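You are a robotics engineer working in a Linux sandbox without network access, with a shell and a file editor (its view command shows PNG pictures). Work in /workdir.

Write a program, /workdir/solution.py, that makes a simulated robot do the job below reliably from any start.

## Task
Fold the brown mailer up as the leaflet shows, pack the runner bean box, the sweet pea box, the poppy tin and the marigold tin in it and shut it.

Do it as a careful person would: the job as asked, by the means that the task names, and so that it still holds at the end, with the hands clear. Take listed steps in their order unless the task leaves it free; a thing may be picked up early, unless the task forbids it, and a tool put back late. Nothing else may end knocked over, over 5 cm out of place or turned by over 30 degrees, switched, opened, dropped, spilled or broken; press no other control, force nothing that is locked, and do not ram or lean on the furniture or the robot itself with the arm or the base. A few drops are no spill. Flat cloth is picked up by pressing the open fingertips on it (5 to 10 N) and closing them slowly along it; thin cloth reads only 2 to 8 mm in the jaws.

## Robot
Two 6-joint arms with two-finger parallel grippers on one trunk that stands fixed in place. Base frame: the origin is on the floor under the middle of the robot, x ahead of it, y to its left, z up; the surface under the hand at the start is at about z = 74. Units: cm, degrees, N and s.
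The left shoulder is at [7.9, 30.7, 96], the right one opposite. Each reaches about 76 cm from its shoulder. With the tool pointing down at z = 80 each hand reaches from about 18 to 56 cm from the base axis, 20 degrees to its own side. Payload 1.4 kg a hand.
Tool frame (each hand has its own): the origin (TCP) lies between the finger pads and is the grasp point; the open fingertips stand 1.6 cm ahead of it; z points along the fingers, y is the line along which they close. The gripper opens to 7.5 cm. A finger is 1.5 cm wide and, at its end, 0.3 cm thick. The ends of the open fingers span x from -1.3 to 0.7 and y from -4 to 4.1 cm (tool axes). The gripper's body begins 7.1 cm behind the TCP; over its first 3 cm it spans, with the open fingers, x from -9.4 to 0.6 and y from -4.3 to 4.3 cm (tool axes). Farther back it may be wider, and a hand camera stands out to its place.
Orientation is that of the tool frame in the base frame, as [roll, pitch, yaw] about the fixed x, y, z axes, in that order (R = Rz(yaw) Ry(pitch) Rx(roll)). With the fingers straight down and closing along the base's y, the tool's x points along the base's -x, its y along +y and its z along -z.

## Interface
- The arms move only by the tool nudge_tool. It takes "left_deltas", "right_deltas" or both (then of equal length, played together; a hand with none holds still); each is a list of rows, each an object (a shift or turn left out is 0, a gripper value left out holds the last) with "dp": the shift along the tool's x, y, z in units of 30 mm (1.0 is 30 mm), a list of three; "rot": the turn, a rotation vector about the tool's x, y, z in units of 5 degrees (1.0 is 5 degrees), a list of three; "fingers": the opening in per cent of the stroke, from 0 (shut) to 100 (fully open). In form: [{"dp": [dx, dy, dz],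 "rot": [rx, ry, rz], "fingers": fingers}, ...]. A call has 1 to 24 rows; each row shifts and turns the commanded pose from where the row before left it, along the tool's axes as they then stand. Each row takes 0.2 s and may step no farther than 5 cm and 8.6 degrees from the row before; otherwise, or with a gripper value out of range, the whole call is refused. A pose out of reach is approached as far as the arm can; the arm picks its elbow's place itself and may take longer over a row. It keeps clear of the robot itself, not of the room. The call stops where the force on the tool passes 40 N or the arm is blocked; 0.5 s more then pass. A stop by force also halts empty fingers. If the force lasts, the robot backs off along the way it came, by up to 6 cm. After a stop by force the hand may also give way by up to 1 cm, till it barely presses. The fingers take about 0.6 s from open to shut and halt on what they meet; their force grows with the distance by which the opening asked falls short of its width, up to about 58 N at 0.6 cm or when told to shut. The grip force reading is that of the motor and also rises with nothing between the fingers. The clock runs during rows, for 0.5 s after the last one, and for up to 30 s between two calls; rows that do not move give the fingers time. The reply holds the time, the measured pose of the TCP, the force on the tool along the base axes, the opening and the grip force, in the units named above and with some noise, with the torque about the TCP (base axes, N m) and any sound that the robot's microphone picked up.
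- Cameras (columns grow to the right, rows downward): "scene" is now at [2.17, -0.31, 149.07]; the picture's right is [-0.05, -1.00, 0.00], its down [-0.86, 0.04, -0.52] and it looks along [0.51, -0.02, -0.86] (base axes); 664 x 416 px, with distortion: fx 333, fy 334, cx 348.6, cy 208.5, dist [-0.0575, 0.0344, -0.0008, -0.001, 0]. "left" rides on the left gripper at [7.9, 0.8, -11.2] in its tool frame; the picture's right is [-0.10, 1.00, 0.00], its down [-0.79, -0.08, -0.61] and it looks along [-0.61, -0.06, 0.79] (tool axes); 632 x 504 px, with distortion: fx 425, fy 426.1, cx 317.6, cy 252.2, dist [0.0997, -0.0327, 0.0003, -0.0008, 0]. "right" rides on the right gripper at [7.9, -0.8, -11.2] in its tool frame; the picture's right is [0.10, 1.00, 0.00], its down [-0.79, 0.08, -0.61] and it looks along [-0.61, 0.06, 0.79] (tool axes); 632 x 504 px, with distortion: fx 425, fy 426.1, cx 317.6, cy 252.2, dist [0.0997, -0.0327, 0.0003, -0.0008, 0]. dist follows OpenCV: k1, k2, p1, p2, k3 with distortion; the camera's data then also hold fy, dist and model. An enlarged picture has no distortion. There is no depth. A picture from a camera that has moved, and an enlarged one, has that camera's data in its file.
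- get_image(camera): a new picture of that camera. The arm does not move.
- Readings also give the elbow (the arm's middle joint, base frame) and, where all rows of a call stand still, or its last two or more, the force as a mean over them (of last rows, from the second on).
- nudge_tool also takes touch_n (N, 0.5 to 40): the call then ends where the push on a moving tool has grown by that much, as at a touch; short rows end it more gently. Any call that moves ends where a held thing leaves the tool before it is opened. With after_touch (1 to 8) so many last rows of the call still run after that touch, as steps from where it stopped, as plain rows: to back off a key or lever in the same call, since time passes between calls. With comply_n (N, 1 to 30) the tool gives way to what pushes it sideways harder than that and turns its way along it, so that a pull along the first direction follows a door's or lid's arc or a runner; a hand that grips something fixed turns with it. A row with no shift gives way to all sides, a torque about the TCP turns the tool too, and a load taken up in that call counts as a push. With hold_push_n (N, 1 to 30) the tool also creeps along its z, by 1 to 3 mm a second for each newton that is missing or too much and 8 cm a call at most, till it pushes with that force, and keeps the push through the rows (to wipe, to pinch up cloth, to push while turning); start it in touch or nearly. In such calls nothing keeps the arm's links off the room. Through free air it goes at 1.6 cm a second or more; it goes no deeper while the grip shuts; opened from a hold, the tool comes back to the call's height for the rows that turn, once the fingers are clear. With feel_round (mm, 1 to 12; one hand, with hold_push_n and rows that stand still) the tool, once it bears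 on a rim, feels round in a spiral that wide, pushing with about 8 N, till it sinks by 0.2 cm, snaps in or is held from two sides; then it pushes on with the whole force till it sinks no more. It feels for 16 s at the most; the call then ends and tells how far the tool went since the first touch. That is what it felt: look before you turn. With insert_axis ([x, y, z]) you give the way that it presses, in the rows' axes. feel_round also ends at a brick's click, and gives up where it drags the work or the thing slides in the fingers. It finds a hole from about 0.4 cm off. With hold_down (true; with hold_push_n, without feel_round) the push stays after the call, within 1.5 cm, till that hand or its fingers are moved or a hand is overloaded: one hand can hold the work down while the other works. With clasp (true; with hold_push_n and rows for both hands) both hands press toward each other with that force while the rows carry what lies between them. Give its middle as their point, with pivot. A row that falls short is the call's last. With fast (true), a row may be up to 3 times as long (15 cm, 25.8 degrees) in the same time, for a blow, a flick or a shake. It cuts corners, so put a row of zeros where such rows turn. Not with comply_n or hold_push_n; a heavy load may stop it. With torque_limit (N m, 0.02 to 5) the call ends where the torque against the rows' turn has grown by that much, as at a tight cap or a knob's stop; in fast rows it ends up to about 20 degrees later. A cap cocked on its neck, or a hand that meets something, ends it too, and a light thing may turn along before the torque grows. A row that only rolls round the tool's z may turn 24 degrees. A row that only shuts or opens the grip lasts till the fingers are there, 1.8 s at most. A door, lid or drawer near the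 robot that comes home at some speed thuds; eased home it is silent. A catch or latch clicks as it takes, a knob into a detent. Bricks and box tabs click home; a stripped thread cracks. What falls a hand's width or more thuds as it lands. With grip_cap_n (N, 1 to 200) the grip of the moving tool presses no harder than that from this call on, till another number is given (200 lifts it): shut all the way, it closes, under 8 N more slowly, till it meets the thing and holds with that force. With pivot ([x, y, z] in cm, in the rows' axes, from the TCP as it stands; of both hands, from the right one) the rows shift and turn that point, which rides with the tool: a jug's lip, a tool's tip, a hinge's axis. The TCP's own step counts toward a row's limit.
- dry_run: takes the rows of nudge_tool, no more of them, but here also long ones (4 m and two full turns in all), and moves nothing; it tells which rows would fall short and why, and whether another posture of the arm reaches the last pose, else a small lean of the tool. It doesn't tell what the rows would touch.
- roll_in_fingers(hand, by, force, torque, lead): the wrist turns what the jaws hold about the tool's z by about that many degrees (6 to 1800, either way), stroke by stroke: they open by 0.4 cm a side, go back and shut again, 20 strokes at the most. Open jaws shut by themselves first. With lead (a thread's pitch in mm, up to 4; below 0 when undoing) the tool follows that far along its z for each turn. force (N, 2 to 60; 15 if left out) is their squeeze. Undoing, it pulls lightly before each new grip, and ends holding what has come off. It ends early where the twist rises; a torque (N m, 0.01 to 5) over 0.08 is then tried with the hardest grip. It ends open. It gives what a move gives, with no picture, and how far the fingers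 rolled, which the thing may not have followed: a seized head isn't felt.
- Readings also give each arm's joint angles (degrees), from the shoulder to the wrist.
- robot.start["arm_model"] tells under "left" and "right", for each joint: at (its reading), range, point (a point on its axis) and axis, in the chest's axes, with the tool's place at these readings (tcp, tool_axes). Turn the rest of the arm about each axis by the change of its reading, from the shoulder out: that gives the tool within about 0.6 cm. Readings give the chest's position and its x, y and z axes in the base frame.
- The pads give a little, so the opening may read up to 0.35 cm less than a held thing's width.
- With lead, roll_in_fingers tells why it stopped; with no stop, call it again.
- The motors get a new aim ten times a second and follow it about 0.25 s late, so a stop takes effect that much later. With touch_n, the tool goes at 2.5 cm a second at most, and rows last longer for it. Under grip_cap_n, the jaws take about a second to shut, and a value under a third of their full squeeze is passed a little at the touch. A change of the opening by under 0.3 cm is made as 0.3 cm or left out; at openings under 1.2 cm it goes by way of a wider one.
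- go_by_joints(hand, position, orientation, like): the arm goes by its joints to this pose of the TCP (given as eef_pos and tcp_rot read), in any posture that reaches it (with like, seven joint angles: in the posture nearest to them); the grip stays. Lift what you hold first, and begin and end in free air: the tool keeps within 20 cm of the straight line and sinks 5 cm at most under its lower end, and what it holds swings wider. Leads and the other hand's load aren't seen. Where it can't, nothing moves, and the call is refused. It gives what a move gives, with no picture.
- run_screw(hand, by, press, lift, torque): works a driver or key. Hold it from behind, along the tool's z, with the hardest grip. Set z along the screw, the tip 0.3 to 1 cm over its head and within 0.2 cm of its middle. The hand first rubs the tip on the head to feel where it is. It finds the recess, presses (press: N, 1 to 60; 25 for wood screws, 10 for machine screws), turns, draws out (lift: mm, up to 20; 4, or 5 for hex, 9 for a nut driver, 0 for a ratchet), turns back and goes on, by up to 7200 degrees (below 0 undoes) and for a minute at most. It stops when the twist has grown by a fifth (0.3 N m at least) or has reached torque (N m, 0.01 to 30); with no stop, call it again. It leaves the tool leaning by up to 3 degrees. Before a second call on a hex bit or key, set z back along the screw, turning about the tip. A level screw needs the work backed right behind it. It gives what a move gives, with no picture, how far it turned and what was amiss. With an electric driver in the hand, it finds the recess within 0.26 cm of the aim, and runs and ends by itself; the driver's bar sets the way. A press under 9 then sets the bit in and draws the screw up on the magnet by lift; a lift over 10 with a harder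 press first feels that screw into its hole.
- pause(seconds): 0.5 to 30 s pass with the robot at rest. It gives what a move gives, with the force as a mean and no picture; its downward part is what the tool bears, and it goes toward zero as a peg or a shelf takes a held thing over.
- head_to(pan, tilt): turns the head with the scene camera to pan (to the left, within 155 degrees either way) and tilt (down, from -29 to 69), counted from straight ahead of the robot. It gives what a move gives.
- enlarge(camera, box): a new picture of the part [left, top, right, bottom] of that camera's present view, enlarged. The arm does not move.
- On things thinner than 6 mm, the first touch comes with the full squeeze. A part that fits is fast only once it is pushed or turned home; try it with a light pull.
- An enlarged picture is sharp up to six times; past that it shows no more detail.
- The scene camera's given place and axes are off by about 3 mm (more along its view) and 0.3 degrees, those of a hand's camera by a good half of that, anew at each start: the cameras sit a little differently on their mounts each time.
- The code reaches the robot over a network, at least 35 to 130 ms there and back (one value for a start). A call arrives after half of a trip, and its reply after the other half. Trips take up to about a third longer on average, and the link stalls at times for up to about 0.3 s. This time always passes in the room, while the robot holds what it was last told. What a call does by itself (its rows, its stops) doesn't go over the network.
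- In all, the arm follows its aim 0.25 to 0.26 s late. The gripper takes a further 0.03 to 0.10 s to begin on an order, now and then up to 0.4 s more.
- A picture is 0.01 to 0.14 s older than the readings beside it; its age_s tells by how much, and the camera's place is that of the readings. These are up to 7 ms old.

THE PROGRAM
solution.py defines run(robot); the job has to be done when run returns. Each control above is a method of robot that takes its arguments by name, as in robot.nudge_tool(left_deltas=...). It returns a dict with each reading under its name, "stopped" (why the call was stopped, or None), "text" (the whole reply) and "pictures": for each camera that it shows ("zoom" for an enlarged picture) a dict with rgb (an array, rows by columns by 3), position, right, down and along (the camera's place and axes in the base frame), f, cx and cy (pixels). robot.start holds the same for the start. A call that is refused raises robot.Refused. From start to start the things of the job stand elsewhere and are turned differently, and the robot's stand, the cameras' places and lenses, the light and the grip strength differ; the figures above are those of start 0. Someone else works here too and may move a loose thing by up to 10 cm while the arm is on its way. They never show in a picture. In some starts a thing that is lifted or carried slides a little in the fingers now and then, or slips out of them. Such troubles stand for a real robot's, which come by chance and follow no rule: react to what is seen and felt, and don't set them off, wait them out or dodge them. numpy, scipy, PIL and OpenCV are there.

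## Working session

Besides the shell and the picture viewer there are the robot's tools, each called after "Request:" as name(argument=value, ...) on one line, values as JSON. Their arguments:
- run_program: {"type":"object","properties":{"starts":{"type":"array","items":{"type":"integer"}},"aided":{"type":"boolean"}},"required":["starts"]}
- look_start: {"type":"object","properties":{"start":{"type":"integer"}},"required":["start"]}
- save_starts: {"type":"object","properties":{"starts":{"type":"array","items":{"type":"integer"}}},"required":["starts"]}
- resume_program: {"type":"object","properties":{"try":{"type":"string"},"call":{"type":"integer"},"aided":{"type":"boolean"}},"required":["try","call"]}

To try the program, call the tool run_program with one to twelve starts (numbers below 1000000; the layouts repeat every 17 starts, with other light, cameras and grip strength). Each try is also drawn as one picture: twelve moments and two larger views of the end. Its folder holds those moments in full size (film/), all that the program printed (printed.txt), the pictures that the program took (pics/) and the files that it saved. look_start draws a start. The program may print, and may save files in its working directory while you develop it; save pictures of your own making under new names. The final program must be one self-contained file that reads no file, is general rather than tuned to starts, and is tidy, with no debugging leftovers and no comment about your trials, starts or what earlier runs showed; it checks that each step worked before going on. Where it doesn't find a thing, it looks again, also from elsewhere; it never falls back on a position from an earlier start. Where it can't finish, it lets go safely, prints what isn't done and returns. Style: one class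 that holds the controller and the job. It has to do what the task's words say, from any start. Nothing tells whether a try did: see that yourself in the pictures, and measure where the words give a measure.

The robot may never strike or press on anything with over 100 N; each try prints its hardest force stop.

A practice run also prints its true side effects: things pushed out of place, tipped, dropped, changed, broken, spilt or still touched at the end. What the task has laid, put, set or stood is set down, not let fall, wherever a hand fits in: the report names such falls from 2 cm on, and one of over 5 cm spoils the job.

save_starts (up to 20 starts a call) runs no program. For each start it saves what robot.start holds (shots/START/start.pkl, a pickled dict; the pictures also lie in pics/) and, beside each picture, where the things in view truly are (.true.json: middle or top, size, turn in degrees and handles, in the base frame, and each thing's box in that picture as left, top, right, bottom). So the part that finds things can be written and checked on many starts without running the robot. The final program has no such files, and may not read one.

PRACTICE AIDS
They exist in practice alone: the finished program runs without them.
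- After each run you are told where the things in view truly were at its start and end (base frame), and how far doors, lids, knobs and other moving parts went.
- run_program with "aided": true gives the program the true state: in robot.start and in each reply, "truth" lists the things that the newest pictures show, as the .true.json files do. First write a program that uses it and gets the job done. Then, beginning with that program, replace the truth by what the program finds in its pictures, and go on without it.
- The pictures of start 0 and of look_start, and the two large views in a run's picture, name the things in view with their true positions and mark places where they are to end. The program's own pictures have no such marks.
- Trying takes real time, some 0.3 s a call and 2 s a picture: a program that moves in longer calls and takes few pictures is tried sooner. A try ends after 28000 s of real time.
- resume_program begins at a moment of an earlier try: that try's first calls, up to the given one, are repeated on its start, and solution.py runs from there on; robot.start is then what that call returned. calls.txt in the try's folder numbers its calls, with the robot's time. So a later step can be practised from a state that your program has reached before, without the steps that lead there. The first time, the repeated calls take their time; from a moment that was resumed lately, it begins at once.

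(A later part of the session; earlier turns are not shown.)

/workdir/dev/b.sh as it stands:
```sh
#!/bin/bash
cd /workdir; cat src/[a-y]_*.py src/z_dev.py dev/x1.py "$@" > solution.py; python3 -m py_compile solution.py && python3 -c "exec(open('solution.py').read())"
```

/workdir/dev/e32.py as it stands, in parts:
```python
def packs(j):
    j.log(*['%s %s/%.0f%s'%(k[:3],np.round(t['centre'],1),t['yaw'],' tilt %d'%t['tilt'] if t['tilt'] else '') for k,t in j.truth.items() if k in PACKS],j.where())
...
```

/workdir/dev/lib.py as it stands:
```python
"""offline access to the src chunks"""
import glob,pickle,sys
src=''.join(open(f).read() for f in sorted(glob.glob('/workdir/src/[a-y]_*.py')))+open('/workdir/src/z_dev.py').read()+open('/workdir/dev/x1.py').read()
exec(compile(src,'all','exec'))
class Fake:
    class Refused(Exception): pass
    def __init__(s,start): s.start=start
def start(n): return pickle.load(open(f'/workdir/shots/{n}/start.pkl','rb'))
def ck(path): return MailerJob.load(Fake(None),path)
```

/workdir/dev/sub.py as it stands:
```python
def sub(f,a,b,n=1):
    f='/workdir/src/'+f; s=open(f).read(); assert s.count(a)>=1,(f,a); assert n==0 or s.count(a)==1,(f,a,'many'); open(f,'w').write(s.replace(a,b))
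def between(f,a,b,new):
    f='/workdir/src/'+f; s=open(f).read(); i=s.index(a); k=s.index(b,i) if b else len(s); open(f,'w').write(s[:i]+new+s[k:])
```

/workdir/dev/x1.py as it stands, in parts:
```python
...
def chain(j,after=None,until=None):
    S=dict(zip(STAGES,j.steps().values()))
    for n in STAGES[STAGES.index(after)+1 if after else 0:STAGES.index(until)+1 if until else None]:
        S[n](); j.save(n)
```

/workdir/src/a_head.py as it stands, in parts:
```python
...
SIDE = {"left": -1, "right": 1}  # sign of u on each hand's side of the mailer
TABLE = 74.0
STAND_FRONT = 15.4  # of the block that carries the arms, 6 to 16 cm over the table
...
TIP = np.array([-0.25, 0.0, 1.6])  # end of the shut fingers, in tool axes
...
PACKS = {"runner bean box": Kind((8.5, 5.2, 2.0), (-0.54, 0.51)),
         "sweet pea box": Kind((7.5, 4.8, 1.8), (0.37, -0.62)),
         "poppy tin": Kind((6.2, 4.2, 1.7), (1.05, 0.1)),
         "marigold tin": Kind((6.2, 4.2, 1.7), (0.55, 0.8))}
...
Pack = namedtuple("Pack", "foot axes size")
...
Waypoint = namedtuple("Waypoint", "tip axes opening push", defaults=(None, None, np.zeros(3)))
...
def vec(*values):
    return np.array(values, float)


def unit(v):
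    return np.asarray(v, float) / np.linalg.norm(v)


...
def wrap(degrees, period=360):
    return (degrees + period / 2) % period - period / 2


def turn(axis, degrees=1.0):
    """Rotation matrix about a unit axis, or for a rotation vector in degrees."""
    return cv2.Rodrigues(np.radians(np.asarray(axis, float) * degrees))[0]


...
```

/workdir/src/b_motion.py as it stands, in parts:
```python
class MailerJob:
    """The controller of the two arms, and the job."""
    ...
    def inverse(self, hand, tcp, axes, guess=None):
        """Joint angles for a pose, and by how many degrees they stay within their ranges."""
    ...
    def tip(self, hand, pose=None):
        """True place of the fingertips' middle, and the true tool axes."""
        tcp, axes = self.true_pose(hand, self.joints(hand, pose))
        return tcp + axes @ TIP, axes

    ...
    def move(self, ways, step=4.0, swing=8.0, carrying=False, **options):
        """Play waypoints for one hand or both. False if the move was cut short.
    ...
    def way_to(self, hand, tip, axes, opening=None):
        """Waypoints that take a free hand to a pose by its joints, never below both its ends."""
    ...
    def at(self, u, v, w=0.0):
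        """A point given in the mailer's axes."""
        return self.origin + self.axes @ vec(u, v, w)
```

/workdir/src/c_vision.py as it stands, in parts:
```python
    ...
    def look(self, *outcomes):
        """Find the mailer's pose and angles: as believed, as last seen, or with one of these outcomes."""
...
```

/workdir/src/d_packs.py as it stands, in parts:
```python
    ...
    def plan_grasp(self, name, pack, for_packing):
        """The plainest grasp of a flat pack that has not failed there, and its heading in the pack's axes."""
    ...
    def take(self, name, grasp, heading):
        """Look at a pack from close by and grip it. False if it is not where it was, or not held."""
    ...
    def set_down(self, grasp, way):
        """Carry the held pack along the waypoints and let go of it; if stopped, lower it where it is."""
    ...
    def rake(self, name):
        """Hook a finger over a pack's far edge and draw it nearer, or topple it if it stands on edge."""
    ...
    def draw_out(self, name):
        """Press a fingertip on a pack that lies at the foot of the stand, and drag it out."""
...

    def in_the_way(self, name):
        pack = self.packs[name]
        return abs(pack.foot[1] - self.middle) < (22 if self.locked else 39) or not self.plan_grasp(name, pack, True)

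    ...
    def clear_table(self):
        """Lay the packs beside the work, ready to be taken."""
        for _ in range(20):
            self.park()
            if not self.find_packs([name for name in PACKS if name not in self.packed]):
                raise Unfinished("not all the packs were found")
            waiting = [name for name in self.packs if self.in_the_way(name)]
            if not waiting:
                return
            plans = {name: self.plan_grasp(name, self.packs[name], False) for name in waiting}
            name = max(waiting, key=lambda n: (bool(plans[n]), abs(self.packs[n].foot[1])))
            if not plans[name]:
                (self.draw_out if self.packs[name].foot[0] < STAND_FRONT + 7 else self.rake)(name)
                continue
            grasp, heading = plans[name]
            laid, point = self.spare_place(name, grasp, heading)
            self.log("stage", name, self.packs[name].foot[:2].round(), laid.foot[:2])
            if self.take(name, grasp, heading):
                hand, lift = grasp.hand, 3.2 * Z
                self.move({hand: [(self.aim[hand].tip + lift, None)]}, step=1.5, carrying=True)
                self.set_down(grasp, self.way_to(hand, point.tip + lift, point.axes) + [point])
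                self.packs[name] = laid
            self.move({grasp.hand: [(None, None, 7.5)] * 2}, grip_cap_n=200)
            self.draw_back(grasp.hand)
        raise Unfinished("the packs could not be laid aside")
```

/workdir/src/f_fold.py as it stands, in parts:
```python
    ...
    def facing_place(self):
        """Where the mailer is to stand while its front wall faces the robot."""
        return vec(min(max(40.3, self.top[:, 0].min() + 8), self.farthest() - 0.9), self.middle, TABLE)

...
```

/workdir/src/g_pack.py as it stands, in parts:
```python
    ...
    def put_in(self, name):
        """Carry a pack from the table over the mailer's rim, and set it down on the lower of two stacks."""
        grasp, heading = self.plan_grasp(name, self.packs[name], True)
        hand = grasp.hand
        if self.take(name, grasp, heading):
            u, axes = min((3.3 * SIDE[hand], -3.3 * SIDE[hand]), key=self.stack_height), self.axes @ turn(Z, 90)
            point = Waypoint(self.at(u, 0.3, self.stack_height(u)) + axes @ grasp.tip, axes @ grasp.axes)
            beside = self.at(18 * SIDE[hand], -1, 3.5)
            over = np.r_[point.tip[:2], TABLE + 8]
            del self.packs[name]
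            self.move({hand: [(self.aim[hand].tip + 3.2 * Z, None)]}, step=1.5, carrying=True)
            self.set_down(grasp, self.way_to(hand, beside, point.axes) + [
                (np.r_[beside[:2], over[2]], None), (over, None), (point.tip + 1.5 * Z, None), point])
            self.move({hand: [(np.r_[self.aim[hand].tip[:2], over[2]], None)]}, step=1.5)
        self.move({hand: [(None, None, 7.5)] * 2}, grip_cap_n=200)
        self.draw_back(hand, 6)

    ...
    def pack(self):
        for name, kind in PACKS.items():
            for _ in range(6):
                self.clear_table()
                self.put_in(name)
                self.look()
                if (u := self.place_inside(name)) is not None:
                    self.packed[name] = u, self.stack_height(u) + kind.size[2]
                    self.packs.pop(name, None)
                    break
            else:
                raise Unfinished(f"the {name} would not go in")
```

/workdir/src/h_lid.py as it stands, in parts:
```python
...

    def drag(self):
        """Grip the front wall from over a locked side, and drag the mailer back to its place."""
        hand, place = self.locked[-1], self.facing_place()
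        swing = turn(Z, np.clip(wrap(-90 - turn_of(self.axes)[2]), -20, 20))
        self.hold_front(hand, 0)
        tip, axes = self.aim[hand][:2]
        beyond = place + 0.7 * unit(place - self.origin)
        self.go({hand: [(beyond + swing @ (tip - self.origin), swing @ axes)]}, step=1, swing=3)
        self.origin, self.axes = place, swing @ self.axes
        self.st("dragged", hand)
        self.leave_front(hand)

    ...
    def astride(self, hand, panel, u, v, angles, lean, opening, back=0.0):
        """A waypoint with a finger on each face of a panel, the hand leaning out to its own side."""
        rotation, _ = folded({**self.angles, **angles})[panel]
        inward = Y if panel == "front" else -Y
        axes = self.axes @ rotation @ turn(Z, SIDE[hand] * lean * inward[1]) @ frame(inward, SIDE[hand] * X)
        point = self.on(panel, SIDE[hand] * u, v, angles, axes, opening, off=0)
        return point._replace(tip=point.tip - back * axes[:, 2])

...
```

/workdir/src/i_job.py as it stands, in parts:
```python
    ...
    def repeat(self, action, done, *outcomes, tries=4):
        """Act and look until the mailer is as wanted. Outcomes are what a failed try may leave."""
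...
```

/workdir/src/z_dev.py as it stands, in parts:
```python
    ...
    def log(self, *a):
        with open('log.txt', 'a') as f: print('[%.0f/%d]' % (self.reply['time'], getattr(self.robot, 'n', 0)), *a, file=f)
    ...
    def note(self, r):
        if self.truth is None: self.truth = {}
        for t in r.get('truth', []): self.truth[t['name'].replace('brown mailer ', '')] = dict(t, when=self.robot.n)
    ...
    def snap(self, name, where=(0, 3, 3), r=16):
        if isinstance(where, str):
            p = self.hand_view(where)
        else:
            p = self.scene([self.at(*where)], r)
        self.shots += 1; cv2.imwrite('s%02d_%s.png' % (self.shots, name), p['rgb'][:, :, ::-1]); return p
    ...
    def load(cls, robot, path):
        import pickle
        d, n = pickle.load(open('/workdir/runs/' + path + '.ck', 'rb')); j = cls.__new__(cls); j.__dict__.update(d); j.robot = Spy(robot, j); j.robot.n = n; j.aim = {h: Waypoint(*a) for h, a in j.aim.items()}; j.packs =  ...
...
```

```bash
cd /workdir && python3 - <<'E'
exec(open('/workdir/dev/sub.py').read())
sub('g_pack.py','TABLE + 8]','TABLE + 10]')
sub('g_pack.py','''                self.clear_table()
                self.put_in(name)''','''                self.clear_table()
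                self.repeat(self.drag, lambda: np.linalg.norm(self.origin - self.facing_place()) < 5)
                self.put_in(name)''')
between('h_lid.py','    def drag(self):','        swing = turn(Z, np.clip(wrap(-90','''    def drag(self, place=None):
        """Grip the front wall from over a locked side, and drag the mailer to a place: its own by default."""
        place = self.facing_place() if place is None else place
        hand = max(self.locked[::-1], key=lambda hand: SIDE[hand] * (self.origin - place)[1] > 2)
''')
sub('d_packs.py','''    def in_the_way(self, name):''','''    def off_walls(self, name):
        """The shortest way from the locked mailer's walls to the middle of a pack on the table."""
        local = (self.packs[name].foot - self.origin) @ self.axes
        return self.axes @ (local - np.clip(local, (-10.2, -5.8, 0), (10.2, 5.8, 0)))

    def set_free(self, name):
        """Make a pack that no grasp reaches fit to be taken."""
        if self.locked and np.linalg.norm(self.off_walls(name)) < 6:
            place = self.origin - 6 * unit(self.off_walls(name))
            self.repeat(lambda: self.drag(place), lambda: np.linalg.norm(self.off_walls(name)) > 6)
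        elif self.packs[name].foot[0] < STAND_FRONT + 7:
            self.draw_out(name)
        else:
            self.rake(name)

    def in_the_way(self, name):''')
sub('d_packs.py','''                (self.draw_out if self.packs[name].foot[0] < STAND_FRONT + 7 else self.rake)(name)
''','''                self.set_free(name)
''')
E
grep -n "^SIDE\|^HANDS\|^def unit" -A2 src/a_head.py | head -20
cat > dev/wall2.py <<'E'
exec(open('/workdir/dev/lib.py').read())
j=ck('136_start350/side2'); j.log=lambda *a:None
name='sweet pea box'; size=vec(*PACKS[name].size); o0=j.origin.copy(); a0=j.axes.copy()
for shift in ((0,0),(4,-18),(0,-9),(0,9),(4,18)):
    out=[]
    for u,v,yaw in [(s*u,v,y) for s in (1,-1) for u,v,y in ((12.7,0,90),(12.7,-3,90),(12.7,3,90))]+[(u,-8.4,0) for u in (-6,0,6)]+[(0,8.4,0)]:
        j.origin=o0+vec(*shift,0)
        j.packs[name]=Pack(j.at(u,v,0),j.axes@turn(Z,yaw),size)
        place=j.origin-6*unit(j.off_walls(name))
        hand = max(j.locked[::-1], key=lambda hand: SIDE[hand] * (j.origin - place)[1] > 2)
        ms=[]
        for o in (j.origin,place):
            j.origin=o; p=j.astride(hand,'front',4.7,-9.7,{},55,3); q,m=j.inverse(hand,p.tip-p.axes@TIP,p.axes); ms.append(min(m,q[2]-20))
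        g=j.plan_grasp(name,j.packs[name],False)
        out.append('%s%3.0f%s'%(hand[0],min(ms),'G' if g else '-'))
    print(shift,' '.join(out))
E
python3 dev/wall2.py
```

```text
20:HANDS = ("left", "right")
21-OTHER = {"left": "right", "right": "left"}
22:SIDE = {"left": -1, "right": 1}  # sign of u on each hand's side of the mailer
23-TABLE = 74.0
24-STAND_FRONT = 15.4  # of the block that carries the arms, 6 to 16 cm over the table
--
75:SIDE_PANELS = {
76-    "front ear": ("front", (9.75, 0), (1, 0), [(9.75, -11.27), (12.53, -11.05), (15, -9.66),
77-                                              (15, -6.35), (14.62, -5.96), (9.75, -5.96)]),
--
125:def unit(v):
126-    return np.asarray(v, float) / np.linalg.norm(v)
127-
(0, 0) l 28G l 28G l 28G r 33G r 33G r 33G l 34G l 34G l 34G l 29G
(4, -18) l 41G l 41G l 41G r 14G r 14G r 14G l 43G l 43G l 43G l 45-
(0, -9) l 36G l 36G l 36G r 33G r 33G r 33G l 39G l 39G l 39G l 34G
(0, 9) l  0G l  0G l  0G r 41G r 41G r 41G l 19G l 19G l 19G l 16-
(4, 18) l-16G l-16G l-16G r 56G r 56G r 56G l -5G l -5G l -5G l-10-
```

```bash
cd /workdir && python3 - <<'E'
exec(open('/workdir/dev/sub.py').read())
sub('h_lid.py','''        hand = max(self.locked[::-1], key=lambda hand: SIDE[hand] * (self.origin - place)[1] > 2)
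''','''        hand = self.locked[0 if (self.origin + place)[1] > 16 else -1]
''')
E
cat > dev/e81.py <<'E'
@guarded
def run(robot):
    t=robot.start['time']
    cases={659:('136_start350','sweet pea box','side',0),638:('119_start303','poppy tin','side',0),577:('119_start1084','runner bean box','front',0),680:('121_start317','sweet pea box','side',14)}
    path,name,kind,short=cases[min(cases,key=lambda k:abs(k-t))]
    j=MailerJob.load(robot,path+'/side2'); j.reply=robot.start; j.truth={}; j.note(robot.start)
    j.clear_table()
    grasp,heading=j.plan_grasp(name,j.packs[name],True); h=grasp.hand
    assert j.take(name,grasp,heading)
    j.move({h:[(j.aim[h].tip+3.2*Z,None)]},step=1.5,carrying=True)
    if kind=='side':
        axes=j.axes@turn(Z,90); P=lambda u,w: Waypoint(j.at(u*SIDE[h],0,w)+axes@grasp.tip,axes@grasp.axes)
        del j.packs[name]
        j.set_down(grasp,j.way_to(h,*P(18,3)[:2])+[P(16,1.5),P(short-5,1.5),P(short-4.8,0)])
    else:
        axes=j.axes@turn(Z,90+SIDE[h]*90); P=lambda u,v,w: Waypoint(j.at(u*SIDE[h],v,w)+axes@grasp.tip,axes@grasp.axes)
        del j.packs[name]
        j.set_down(grasp,j.way_to(h,*P(16,-10,3)[:2])+[P(2,-10,1.5),P(2,-8.4,1.5),P(2,-8.4,0)])
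    j.move({h:[(np.r_[j.aim[h].tip[:2],TABLE+10],None)]},step=1.5)
    j.look(); j.snap('staged',(0,0,3),25); j.log('STAGED',j.truth[name]['centre'],j.truth['brown mailer']['centre'])
    chain(j,'side2')
E
dev/b.sh dev/e81.py
```

```text
(no output)
```

Request:
resume_program(try="136_start350", call=266, aided=true)

```text
start 350: the program ran to its end; ended at 694 s after 23 calls; force stops 0; side effects: none; picture: runs/147_start350/film.png
truly, at the start (base frame, cm): brown mailer middle [45.4, 3.2, 74.1], turned 100.0 degrees; runner bean box middle [41.2, 34.9, 75.0], turned 108.0 degrees; brown mailer inside top [45.0, 3.1, 74.3], turned 100.0 degrees; sweet pea box middle [55.4, 42.5, 74.9], turned -108.0 degrees; poppy tin middle [33.5, -25.6, 74.8], turned -87.0 degrees; marigold tin middle [54.7, -25.0, 74.8], turned 164.0 degrees; brown mailer left lid wing middle [30.5, -10.6, 74.1], turned to 0.0 degrees (shut 90.0, open 0.0); brown mailer lid middle [28.7, 0.3, 74.1], turned to -0.0 degrees (shut 90.0, open 0.0); brown mailer tuck flap middle [20.8, -1.0, 74.1], turned to -0.0 degrees (shut 90.0, open 0.0); brown mailer left back ear middle [39.1, -10.3, 74.1], turned to 0.0 degrees (shut 90.0, open 0.0); brown mailer back wall middle [36.9, 1.7, 74.1], turned to -0.0 degrees (shut 90.0, open 0.0); brown mailer right lid wing middle [26.7, 11.2, 74.1], turned to 0.0 degrees (shut 90.0, open 0.0); brown mailer right back ear middle [35.0, 13.8, 74.1], turned to 0.0 degrees (shut 90.0, open 0.0); brown mailer right inner wall middle [42.1, 22.3, 74.1], turned to 0.0 degrees (shut 90.0, open 0.0); brown mailer left outer wall middle [47.6, -9.6, 74.1], turned to -0.0 degrees (shut 90.0, open 0.0); brown mailer right wall top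 middle [42.6, 19.2, 74.1], turned to 0.0 degrees (shut 90.0, open 0.0)
truly, at the end (base frame, cm): brown mailer middle [41.5, -15.9, 74.1], turned -77.0 degrees; runner bean box middle [39.4, 46.1, 75.0], turned -155.0 degrees; brown mailer inside top [41.9, -15.8, 74.3], turned -77.0 degrees; sweet pea box middle [39.4, -1.0, 74.9], turned 172.0 degrees; poppy tin middle [37.2, -43.3, 74.8], turned 157.0 degrees; marigold tin middle [51.3, -43.5, 74.8], turned 163.0 degrees; brown mailer right front ear middle [40.6, -26.1, 76.9], turned to 89.5 degrees (shut 90.0, open 0.0); brown mailer right wall top middle [43.7, -25.4, 80.0], turned to 83.2 degrees (shut 90.0, open 0.0); brown mailer right lid wing middle [49.7, -25.4, 85.5], turned to 0.2 degrees (shut 90.0, open 0.0); brown mailer right outer wall middle [43.8, -25.7, 77.1], turned to 89.5 degrees (shut 90.0, open 0.0); brown mailer right inner wall middle [43.6, -25.0, 77.2], turned to 96.0 degrees (shut 90.0, open 0.0); brown mailer front wall middle [36.0, -17.1, 77.0], turned to 89.4 degrees (shut 90.0, open 0.0); brown mailer tuck flap middle [47.5, -14.5, 93.5], turned to 0.4 degrees (shut 90.0, open 0.0); brown mailer lid middle [47.3, -14.6, 85.4], turned to -1.0 degrees (shut 90.0, open 0.0); brown mailer back wall middle [47.1, -14.6, 77.1], turned to 89.4 degrees (shut 90.0, open 0.0); brown mailer left wall top middle [39.4, -6.3, 80.0], turned to 83.3 degrees (shut 90.0, open 0.0)
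truly, parts that move: brown mailer left lid wing turns from 90 (shut) to 0 (open) degrees: 0 at the start, 0 to 1.2 on the way, 1 at the end; brown mailer lid turns from 90 (shut) to 0 (open) degrees: -0 at the start, -1.4 to 1.2 on the way, -1 at the end; brown mailer tuck flap turns from 90 (shut) to 0 (open) degrees: -0 at the start, -0 to 1.1 on the way, 0.4 at the end; brown mailer left back ear turns from 90 (shut) to 0 (open) degrees: 0 at the start, -8.4 to 161.3 on the way, 89.6 at the end; brown mailer back wall turns from 90 (shut) to 0 (open) degrees: -0 at the start, -0 to 145 on the way, 89.4 at the end; brown mailer right lid wing turns from 90 (shut) to 0 (open) degrees: 0 at the start, 0 to 0.4 on the way, 0.2 at the end; brown mailer right back ear turns from 90 (shut) to 0 (open) degrees: 0 at the start, -20.4 to 152.5 on the way, 89.5 at the end; brown mailer right inner wall turns from 90 (shut) to 0 (open) degrees: 0 at the start, 0 to 111.2 on the way, 96 at the end
FAILED Unfinished('there is no room for the sweet pea box')
```

Request:
resume_program(try="119_start303", call=265, aided=true)

```text
start 303: the program ran to its end; ended at 675 s after 26 calls; force stops 0; side effects: none; picture: runs/148_start303/film.png
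truly, at the start (base frame, cm): brown mailer middle [41.6, -19.6, 74.1], turned 13.0 degrees; runner bean box middle [59.2, 8.7, 75.0], turned -46.0 degrees; brown mailer inside top [41.5, -19.2, 74.3], turned 13.0 degrees; sweet pea box middle [47.4, 26.3, 74.9], turned 68.0 degrees; poppy tin middle [43.5, -49.5, 74.8], turned 111.0 degrees; marigold tin middle [37.0, -38.8, 74.8], turned -14.0 degrees; brown mailer left front ear middle [31.5, -30.5, 74.1], turned to -0.0 degrees (shut 90.0, open 0.0); brown mailer left outer wall middle [28.9, -22.5, 74.1], turned to -0.0 degrees (shut 90.0, open 0.0); brown mailer left wall top middle [25.8, -23.2, 74.1], turned to -0.0 degrees (shut 90.0, open 0.0); brown mailer left inner wall middle [22.7, -23.9, 74.1], turned to -0.0 degrees (shut 90.0, open 0.0); brown mailer left back ear middle [27.8, -14.1, 74.1], turned to 0.0 degrees (shut 90.0, open 0.0); brown mailer front wall middle [43.5, -27.9, 74.1], turned to 0.0 degrees (shut 90.0, open 0.0); brown mailer back wall middle [39.7, -11.3, 74.1], turned to -0.0 degrees (shut 90.0, open 0.0); brown mailer left lid wing middle [27.1, -5.4, 74.1], turned to 0.0 degrees (shut 90.0, open 0.0); brown mailer lid middle [37.9, -3.1, 74.1], turned to -0.0 degrees (shut 90.0, open 0.0); brown mailer right front ear middle [55.4, -25.2, 74.1], turned to -0.0 degrees (shut 90.0, open 0.0)
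truly, at the end (base frame, cm): brown mailer middle [45.6, 15.0, 74.1], turned -112.0 degrees; runner bean box middle [52.0, 45.0, 75.0], turned 18.0 degrees; brown mailer inside top [45.9, 14.9, 74.3], turned -112.0 degrees; sweet pea box middle [40.3, 39.3, 74.9], turned 16.0 degrees; poppy tin middle [40.7, 0.9, 74.8], turned -178.0 degrees; marigold tin middle [30.3, -54.3, 74.8], turned -76.0 degrees; brown mailer left wall top middle [49.2, 24.1, 80.0], turned to 83.3 degrees (shut 90.0, open 0.0); brown mailer left outer wall middle [49.3, 24.4, 77.1], turned to 89.6 degrees (shut 90.0, open 0.0); brown mailer left inner wall middle [49.1, 23.8, 77.2], turned to 95.9 degrees (shut 90.0, open 0.0); brown mailer front wall middle [40.3, 17.2, 77.0], turned to 89.4 degrees (shut 90.0, open 0.0); brown mailer left lid wing middle [55.1, 23.1, 85.5], turned to -0.4 degrees (shut 90.0, open 0.0); drain plate middle [39.0, 76.5, 74.9], turned -90.0 degrees; brown mailer tuck flap middle [51.0, 12.8, 93.5], turned to 1.0 degrees (shut 90.0, open 0.0); brown mailer lid middle [50.9, 12.9, 85.4], turned to -0.5 degrees (shut 90.0, open 0.0)
truly, parts that move: brown mailer left front ear turns from 90 (shut) to 0 (open) degrees: -0 at the start, -17.4 to 172 on the way, 89.5 at the end; brown mailer left outer wall turns from 90 (shut) to 0 (open) degrees: -0 at the start, -0 to 90.5 on the way, 89.6 at the end; brown mailer left wall top turns from 90 (shut) to 0 (open) degrees: -0 at the start, -0 to 99 on the way, 83.3 at the end; brown mailer left inner wall turns from 90 (shut) to 0 (open) degrees: -0 at the start, -0 to 107.8 on the way, 95.9 at the end; brown mailer left back ear turns from 90 (shut) to 0 (open) degrees: 0 at the start, -19.6 to 153.7 on the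 way, 89.5 at the end; brown mailer front wall turns from 90 (shut) to 0 (open) degrees: 0 at the start, 0 to 144.1 on the way, 89.4 at the end; brown mailer back wall turns from 90 (shut) to 0 (open) degrees: -0 at the start, -0 to 144.7 on the way, 89.6 at the end; brown mailer left lid wing turns from 90 (shut) to 0 (open) degrees: 0 at the start, -0.4 to 0.8 on the way, -0.4 at the end
FAILED Unfinished('there is no room for the poppy tin')
```

Request:
resume_program(try="119_start1084", call=249, aided=true)

```text
start 1084: the program ran to its end; ended at 1046 s after 199 calls; force stops 0; side effects: none; picture: runs/149_start1084/film.png
truly, at the start (base frame, cm): brown mailer middle [27.0, 11.5, 74.1], turned -123.0 degrees; runner bean box middle [42.6, 44.3, 75.0], turned -136.0 degrees; brown mailer inside top [27.3, 11.3, 74.3], turned -123.0 degrees; sweet pea box middle [31.2, 42.4, 74.9], turned -174.0 degrees; poppy tin middle [41.3, -24.1, 74.8], turned -62.0 degrees; marigold tin middle [23.2, -31.4, 74.8], turned -159.0 degrees; brown mailer right back ear middle [27.4, -3.3, 74.1], turned to 0.0 degrees (shut 90.0, open 0.0); brown mailer right outer wall middle [19.9, 0.6, 74.1], turned to -0.0 degrees (shut 90.0, open 0.0); brown mailer right wall top middle [18.1, -2.1, 74.1], turned to 0.0 degrees (shut 90.0, open 0.0); brown mailer right lid wing middle [35.2, -7.1, 74.1], turned to 0.0 degrees (shut 90.0, open 0.0); brown mailer right inner wall middle [16.4, -4.8, 74.1], turned to 0.0 degrees (shut 90.0, open 0.0); brown mailer back wall middle [34.2, 6.8, 74.1], turned to -0.0 degrees (shut 90.0, open 0.0); brown mailer lid middle [41.2, 2.3, 74.1], turned to -0.0 degrees (shut 90.0, open 0.0); brown mailer left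 front ear middle [26.6, 26.4, 74.1], turned to -0.0 degrees (shut 90.0, open 0.0); brown mailer left outer wall middle [34.1, 22.4, 74.1], turned to -0.0 degrees (shut 90.0, open 0.0); brown mailer left wall top middle [35.8, 25.1, 74.1], turned to 0.0 degrees (shut 90.0, open 0.0)
truly, at the end (base frame, cm): sweet pea box middle [38.6, 1.2, 75.2], turned 177.0 degrees; brown mailer left wall top middle [38.4, 14.4, 80.0], turned to 82.3 degrees (shut 90.0, open 0.0); brown mailer left outer wall middle [38.4, 14.7, 77.1], turned to 89.6 degrees (shut 90.0, open 0.0); brown mailer left inner wall middle [38.3, 14.0, 77.2], turned to 96.9 degrees (shut 90.0, open 0.0)
truly, parts that move: brown mailer right back ear turns from 90 (shut) to 0 (open) degrees: 0 at the start, -6.8 to 155.4 on the way, 89.5 at the end; brown mailer right outer wall turns from 90 (shut) to 0 (open) degrees: -0 at the start, -0 to 90.8 on the way, 89.6 at the end; brown mailer right wall top turns from 90 (shut) to 0 (open) degrees: 0 at the start, -0.1 to 93.2 on the way, 82 at the end; brown mailer right lid wing turns from 90 (shut) to 0 (open) degrees: 0 at the start, 0 to 166.6 on the way, 96.8 at the end; brown mailer right inner wall turns from 90 (shut) to 0 (open) degrees: 0 at the start, -0.3 to 109.8 on the way, 97.2 at the end; brown mailer back wall turns from 90 (shut) to 0 (open) degrees: -0 at the start, -0 to 144.1 on the way, 89.4 at the end; brown mailer lid turns from 90 (shut) to 0 (open) degrees: -0 at the start, -6.6 to 86.5 on the way, 82.5 at the end; brown mailer left front ear turns from 90 (shut) to 0 (open) degrees: -0 at the start, -9.4 to 172 on the way, 89.5 at the end
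```

```bash
cd /workdir; for r in 147_start350 148_start303; do echo == $r; cut -c1-200 runs/$r/log.txt | grep -v '^  ' | tail -12; done; echo == 149; cat runs/149_start1084/printed.txt; cut -c1-190 runs/149_start1084/log.txt | grep -v "^  " | head -130
```

```text
== 147_start350
[664/272] take sweet pea box ('l', 0, 30, 0, 0.5) [ 0. -0.] -1
[670/274] gap 4.7 9.7 [ 0.1 -0.   0.2]
[678/277] set down True 4.7 [-0.1 -0.1  0.2]
[686/281] LOOK11 45.0 -11.3/-146 front:89 back:90 flap:6 mis 0.139 | err -5.5 -1.8/-69 flap:0
[686/282] LOOK12 42.0 -15.9/-77 front:89 back:90 mis 0.000 | err 0.1 0.5/-0 
[686/283] STAGED [39.4, -1.0, 74.9] [41.5, -15.9, 74.1]
Traceback (most recent call last):
<run_path>.Unfinished: there is no room for the sweet pea box
== 148_start303
[642/271] take poppy tin ('r', 180, 30, 0, 0.5) [ 0.2 -0.1] 0
[648/273] gap 4.17 10.5 [0.  0.  0.1]
[658/277] set down True 4.17 [-0.3 -0.1 -0.2]
[668/282] LOOK11 47.2 10.1/-39 front:89 back:90 mis 0.082 | err 4.3 -2.8/73 
[668/283] LOOK12 45.2 14.9/-112 front:89 back:90 mis 0.000 | err 0.3 -0.3/0 
[668/284] STAGED [40.7, 0.9, 74.8] [45.6, 15.0, 74.1]
Traceback (most recent call last):
<run_path>.Unfinished: there is no room for the poppy tin
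== 149
[581/255] take runner bean box ('l', 0, 30, 0, 0.5) [ 0.1 -0.1] 0
[586/257] gap 5.08 11.6 [-0.  -0.1  0.1]
[596/261] set down True 5.08 [ 0.3 -0.2  0.5]
[604/265] LOOK10 41.1 3.7/-94 front:89 back:90 mis 0.000 | err 0.2 0.4/1 
[604/266] STAGED [30.1, 6.2, 75.0] [40.7, 3.9, 74.1]
[604/272] stage runner bean box [31.  6.] [46.   47.12]
[611/274] take runner bean box ('l', 180, 30, 0, 0.5) [-0.2 -0.3] 0
[616/276] gap 5.39 5.4 [ 0.1 -0.1  0. ]
[626/280] set down True 5.26 [-0.1 -0.2 -0.1]
[636/290] take runner bean box ('l', 0, 30, 0, 0.5) [ 0.1 -0.2] 0
[642/292] gap 5.08 12.5 [-0.1  0.   0.1]
[652/296] set down True 5.15 [ 1.  -0.3  0.5]
[661/302] LOOK12 42.6 4.4/-95 front:89 back:90 mis 0.000 | err 0.2 0.5/1 
[661/303] in runner bean box area 8.4 u -2.0 true [-3.  -1.4  1.3] 176.0 0
[666/308] take sweet pea box ('l', 0, 30, 0, 0.5) [-0.1  0. ] 2
[672/310] gap 4.71 10.0 [-0.  -0.1  0. ]
[683/314] set down True 4.71 [ 0.  -0.1  0.2]
[694/320] LOOK13 42.6 4.4/-95 front:89 back:90 mis 0.000 | err 0.2 0.5/1 
[694/321] in sweet pea box area 14.1 u 3.5 true [3.1 0.2 1.2] 174.0 0
[698/325] take poppy tin ('r', 180, 30, 0, 0.5) [0.3 0.3] 0
[704/327] gap 4.18 10.7 [ 0.  -0.   0.2]
[713/331] set down True 4.18 [-0.3 -0.2 -0.1]
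[723/337] LOOK14 42.6 4.4/-95 front:89 back:90 mis 0.000 | err 0.2 0.5/1 
[723/338] in poppy tin area 10.2 u 3.9 true [ 3.6 -0.7  2.9] -5.0 0
[728/341] take marigold tin ('r', 180, 30, 0, 0.5) [ 0. -0.] 0
[734/343] gap 4.18 6.2 [-0.   0.1  0. ]
[744/347] set down True 4.18 [-0.1 -0.3 -0.3]
[756/354] LOOK15 42.6 4.4/-95 front:89 back:90 mis 0.000 | err 0.2 0.5/1 
[756/355] in marigold tin area 10.8 u -2.4 true [-3.  -0.3  3.1] -5.0 0
[756/355] CHECKPOINT pack 149_start1084 call 355
[763/357] gripped 0.26 {} l(-4.8 -5.5 4.3) F(0 -2 -0) box -0.3 -0.3 0.2/0
[766/359] dragged {} l(-4.7 -5.5 4.4) F(1 4 -1) box -0.3 0.0 0.2/-0 tilt 1
[773/362] LOOK16 39.2 4.2/-89 front:89 back:90 mis 0.000 | err 0.2 0.4/1 
[780/364] gripped 0.24 {} r(4.7 -5.6 4.5) F(1 1 2) box -0.2 -0.3 0.1/-1
[788/367] gripped 0.22 {llw:3} l(-11.7 5.8 12.0) F(-1 1 1) box -0.2 -0.3 0.1/-1
[792/368] twisted {llw:114} l(-7.7 3.5 12.2) F(-3 -4 2) r(4.8 -5.6 4.2) F(1 0 9) box -0.1 -0.2 0.1/-1
[810/371] wing free {llw:62} l(-14.5 5.1 11.6) F(2 -4 1) box -0.1 -0.1 0.1/-2
[814/372] wing pinched 1.10 {llw:165 l:-2} l(-5.9 5.7 11.6) F(-2 -1 0) r(4.8 -5.6 4.2) F(2 -1 12) box -0.1 -0.1 0.1/-2
[840/378] LOOK17 39.5 4.1/-90 front:89 back:90 lw:97 mis 0.000 | err 0.2 0.4/1 
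[848/380] gripped 0.26 {llw:97} l(-4.7 -5.5 4.4) F(-1 0 1) box -0.2 -0.2 0.2/-0
[855/383] gripped 0.22 {llw:97 rlw:3} r(11.7 5.8 12.3) F(0 1 0) box -0.2 -0.2 0.1/-0
[859/384] twisted {llw:97 rlw:114} l(-4.9 -5.6 4.2) F(-0 -1 11) r(7.6 3.4 12.3) F(3 -1 1) box -0.2 -0.2 0.2/-0
[877/387] wing free {llw:97 rlw:62} r(14.4 5.0 11.6) F(-1 -3 0) box -0.3 -0.1 0.1/-0
[881/388] wing pinched 1.10 {llw:97 rlw:167} l(-4.9 -5.6 4.2) F(-1 -0 12) r(5.6 5.7 11.8) F(1 1 2) box -0.3 -0.1 0.1/-0
[908/394] LOOK18 39.8 4.2/-89 front:89 back:90 lw:96 rw:100 mis 0.000 | err 0.2 0.4/1 
[916/396] gripped 0.26 {llw:97} l(-4.7 -5.5 4.3) F(-1 1 2) box -0.2 -0.1 0.1/-1
[923/399] gripped 0.22 {llw:97 rlw:98} r(3.9 5.9 19.0) F(1 2 1) box -0.2 -0.1 0.1/-1
[927/400] twisted {llw:97 l:-7 tf:88 rlw:98} l(-4.8 -5.6 4.1) F(-0 -1 10) r(4.0 6.0 17.2) F(3 -2 3) box -0.2 -0.1 0.1/-1
[954/406] LOOK19 40.1 4.2/-89 front:89 back:90 flap:52 lw:97 rw:101 mis 0.000 | err 0.2 0.4/1 
[954/406] CHECKPOINT crease 149_start1084 call 406
[962/408] gripped 0.26 {llw:97} l(-4.8 -5.4 4.3) F(-1 -1 1) box -0.2 -0.0 0.1/-1
[964/410] dragged {llw:97} l(-4.7 -5.4 4.3) F(-1 4 1) box -0.3 0.1 0.3/0 tilt 1
[970/413] LOOK20 39.3 4.2/-90 front:89 back:90 flap:52 lw:97 rw:101 mis 0.000 | err 0.2 0.3/0 
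[976/414] ready {llw:97 tf:51 rlw:98} l(1.2 7.0 20.7) F(3 4 1) r(0.9 6.7 3.0) F(-0 2 -1) box -0.2 -0.4 0.1/-0
[977/415] lid 10 62 {l:9 tf:66 rlw:98} l(1.2 3.6 19.3) F(3 4 3) r(1.0 6.7 3.0) F(-0 2 -1) box -0.2 -0.4 0.1/-0
[979/416] lid 30 72 {llw:97 l:28 tf:78 rlw:98} l(1.2 0.1 16.5) F(2 1 5) r(0.9 6.7 3.0) F(-0 1 -0) box -0.2 -0.4 0.1/-0
[980/417] lid 44 80 {llw:97 l:45 tf:82 rlw:98} l(1.0 -1.9 13.6) F(1 -2 5) r(0.9 6.7 3.0) F(-0 2 -0) box -0.2 -0.4 0.1/-0
[981/418] lid 50 90 {llw:97 l:52 tf:88 rlw:98} l(0.9 -2.8 11.8) F(-1 -4 5) r(0.8 6.6 3.2) F(1 -2 1) box -0.2 -0.2 0.1/-0
[983/419] lid 54 6.0 lag 0.9 {llw:97 l:52 tf:123 rlw:97} l(0.9 -1.5 11.1) F(-2 -5 4) box -0.2 -0.2 0.1/-0
[983/420] lid 55 5.4 lag 1.2 {llw:97 l:46 tf:123 rlw:97} l(1.0 -1.3 11.1) F(-2 -3 3) box -0.2 -0.2 0.1/-0
[984/421] lid 56 4.6 lag 1.5 {llw:97 l:40 tf:125 rlw:97} l(1.1 -1.0 11.1) F(-1 -2 3) box -0.2 -0.2 0.1/-0
[985/422] lid 60 3.4 lag 1.6 {llw:97 l:42 tf:126 rlw:97} l(1.2 -1.1 10.7) F(-1 -2 4) box -0.2 -0.2 0.1/-0
[986/423] lid 65 3.0 lag 1.7 {llw:97 l:45 tf:130 rlw:97} l(1.4 -1.1 10.1) F(-3 -2 2) box -0.2 -0.2 0.1/-0
[987/424] lid 69 3.0 lag 2.0 {llw:97 l:47 tf:133 rlw:97} l(1.4 -1.0 9.6) F(-1 -2 3) box -0.2 -0.3 0.1/-0
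[988/425] taken {llw:97 l:69 tf:74 rlw:97} l(1.4 -4.5 7.8) F(2 2 2) r(0.9 6.7 3.2) F(1 -1 1) box -0.2 -1.0 0.1/-1
[991/426] pressed {llw:97 l:86 tf:52 rlw:97} l(1.0 -5.0 5.7) F(-1 -3 19) box -0.2 -1.0 0.1/-1
[1007/431] LOOK21 38.7 4.2/-91 front:89 back:90 lid:55 flap:58 lw:96 rw:101 mis 0.000 | err 0.2 0.4/0 flap:68
[1016/433] ready {l:53 tf:68 rlw:97} l(1.3 -3.9 13.3) F(0 -1 2) r(0.8 6.7 3.1) F(0 1 -1) box -0.2 -0.5 0.1/-0
[1017/434] lid 50 90 {llw:97 l:57 tf:91 rlw:97} l(0.9 -2.8 11.5) F(0 -3 2) r(0.7 6.6 3.3) F(-1 5 -2) box -0.3 -0.5 0.1/-1
[1019/435] lid 54 6.0 lag 0.5 {llw:97 l:63 tf:121 rlw:97} l(0.8 -1.9 10.5) F(-1 -6 3) box -0.3 -0.5 0.2/-1 tilt 1
[1019/436] lid 55 5.9 lag 0.6 {llw:97 l:63 tf:121 rlw:97} l(0.8 -1.9 10.5) F(-1 -6 3) box -0.3 -0.5 0.2/-1 tilt 1
[1020/437] lid 56 5.7 lag 0.6 {llw:97 l:64 tf:121 rlw:97} l(0.8 -1.9 10.4) F(1 -5 3) box -0.3 -0.5 0.2/-1 tilt 1
[1021/438] lid 60 5.5 lag 0.6 {llw:97 l:67 tf:122 rlw:97} l(0.8 -2.1 9.7) F(0 -5 3) box -0.3 -0.4 0.2/-1
[1022/439] lid 65 5.3 lag 0.5 {llw:97 l:72 tf:122 rlw:97} l(0.8 -2.3 8.7) F(-1 -5 2) box -0.3 -0.4 0.1/-1
[1022/440] lid 69 5.2 lag 0.5 {llw:97 l:76 tf:122 rlw:97} l(0.8 -2.4 8.0) F(-0 -5 2) box -0.3 -0.4 0.1/-1
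[1024/441] taken {llw:97 l:80 tf:98 rlw:97} l(0.6 -5.6 7.2) F(2 4 1) r(0.9 6.6 3.1) F(0 -1 -0) box -0.4 -0.8 0.1/-1
[1026/442] pressed {llw:97 l:85 tf:93 rlw:97} l(0.3 -5.6 6.2) F(-0 -4 25) box -0.4 -0.8 0.1/-1
[1043/447] LOOK22 38.4 4.4/-92 front:89 back:90 lid:91 flap:82 lw:96 rw:101 mis 0.000 | err 0.2 0.5/0 
[1043/447] CHECKPOINT shut 149_start1084 call 447
```

```bash
cd /workdir && ls runs/149_start1084; diff -r src bak/src_141
```

```text
calls.txt
crease.ck
end.png
film
film.png
log.txt
pack.ck
pics
printed.txt
s11_staged.png
shut.ck
solution.py
view10.pkl
view12.pkl
view13.pkl
view14.pkl
view15.pkl
view16.pkl
view17.pkl
view18.pkl
view19.pkl
view20.pkl
view21.pkl
view22.pkl
diff -r src/d_packs.py bak/src_141/d_packs.py
229,243d228
<     def off_walls(self, name):
<         """The shortest way from the locked mailer's walls to the middle of a pack on the table."""
<         local = (self.packs[name].foot - self.origin) @ self.axes
<         return self.axes @ (local - np.clip(local, (-10.2, -5.8, 0), (10.2, 5.8, 0)))
< 
<     def set_free(self, name):
<         """Make a pack that no grasp reaches fit to be taken."""
<         if self.locked and np.linalg.norm(self.off_walls(name)) < 6:
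<             place = self.origin - 6 * unit(self.off_walls(name))
<             self.repeat(lambda: self.drag(place), lambda: np.linalg.norm(self.off_walls(name)) > 6)
<         elif self.packs[name].foot[0] < STAND_FRONT + 7:
<             self.draw_out(name)
<         else:
<             self.rake(name)
< 
280c265
<                 self.set_free(name)
---
>                 (self.draw_out if self.packs[name].foot[0] < STAND_FRONT + 7 else self.rake)(name)
diff -r src/g_pack.py bak/src_141/g_pack.py
16c16
<             over = np.r_[point.tip[:2], TABLE + 10]
---
>             over = np.r_[point.tip[:2], TABLE + 8]
37d36
<                 self.repeat(self.drag, lambda: np.linalg.norm(self.origin - self.facing_place()) < 5)
diff -r src/h_lid.py bak/src_141/h_lid.py
4,7c4,6
<     def drag(self, place=None):
<         """Grip the front wall from over a locked side, and drag the mailer to a place: its own by default."""
<         place = self.facing_place() if place is None else place
<         hand = self.locked[0 if (self.origin + place)[1] > 16 else -1]
---
>     def drag(self):
>         """Grip the front wall from over a locked side, and drag the mailer back to its place."""
>         hand, place = self.locked[-1], self.facing_place()
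```

View /workdir/runs/149_start1084/end.png

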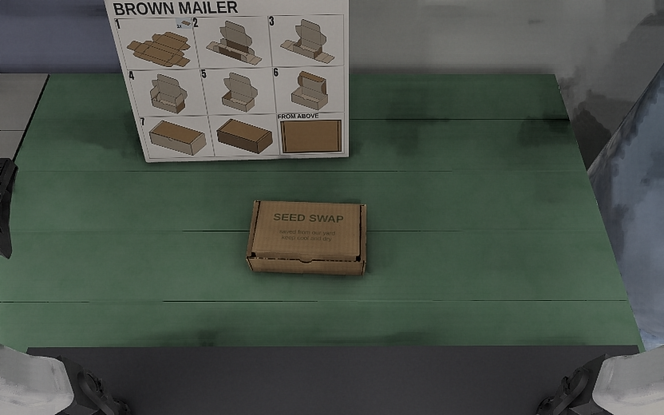

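```bash
cd /workdir && python3 - <<'E'
import glob,re,numpy as np,collections
D=collections.defaultdict(list); P=[]
for f in sorted(glob.glob('runs/*/log.txt')):
    if int(f[5:8])<85: continue
    t=open(f).read()
    for m in re.finditer(r'\] in (\w+ \w+(?: box)?) area ([\d.]+) u (\S+) true \[\s*(\S+)\s+(\S+)\s+(\S+?)\s*\]',t):
        D[m[1]].append((float(m[4]),float(m[5]),float(m[6]),f[5:18]))
    for m in re.finditer(r'\] pressed \{(.*?)\} l\((\S+) (\S+) (\S+)\) F\((\S+) (\S+) (\S+)\)',t):
        l=re.search(r'\bl:(\d+)',m[1]); tf=re.search(r'tf:(\d+)',m[1])
        if l and int(l[1])>60: P.append((int(l[1]),tf and int(tf[1]),float(m[4]),float(m[7]),f[5:18]))
for k,v in D.items():
    a=np.array([x[:3] for x in v]); ok=np.abs(a[:,0])<9
    print(k,len(v),'v pct',np.percentile(a[ok,1],[0,5,50,95,100]).round(1),'|u| pct',np.percentile(abs(a[ok,0]),[0,5,50,95,100]).round(1),[x for x in v if x[1]<-0.6 and abs(x[0])<9])
g=[p for p in P if p[0]>=90]; print(len(g),np.percentile([p[2] for p in g],[0,5,50,95,100]),np.percentile([p[3] for p in g],[0,5,50,95,100]))
print([p for p in P if p[0]<90])
E
```

```text
runner bean box 25 v pct [-1.4 -0.5  0.   0.5  0.5] |u| pct [2.9 3.  3.5 3.8 3.8] [(-3.0, -1.4, 1.3, '149_start1084')]
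sweet pea box 25 v pct [-0.6 -0.3  0.1  0.7  0.7] |u| pct [2.7 2.7 3.  3.5 3.5] []
poppy tin 27 v pct [-0.8 -0.8 -0.4  0.2  0.4] |u| pct [3.2 3.2 3.4 3.9 4.1] [(3.6, -0.8, 2.9, '102_start213/'), (3.3, -0.8, 2.9, '119_start1084'), (3.5, -0.7, 2.9, '136_start350/'), (3.6, -0.7, 2.9, '149_start1084')]
marigold tin 23 v pct [-0.7 -0.6 -0.2  0.2  0.2] |u| pct [2.5 2.6 3.1 3.4 7.8] [(-3.1, -0.7, 3.1, '102_start213/')]
41 [5.  5.  5.2 5.3 5.3] [16. 16. 17. 19. 20.]
[(86, 52, 5.7, 18.0, '088_start41/l'), (86, 53, 5.4, 18.0, '089_start67/l'), (86, 52, 5.6, 18.0, '102_start202/'), (86, 52, 5.7, 17.0, '119_start1021'), (86, 51, 5.6, 18.0, '121_start317/'), (86, 52, 5.7, 19.0, '149_start1084'), (85, 93, 6.2, 25.0, '149_start1084')]
```

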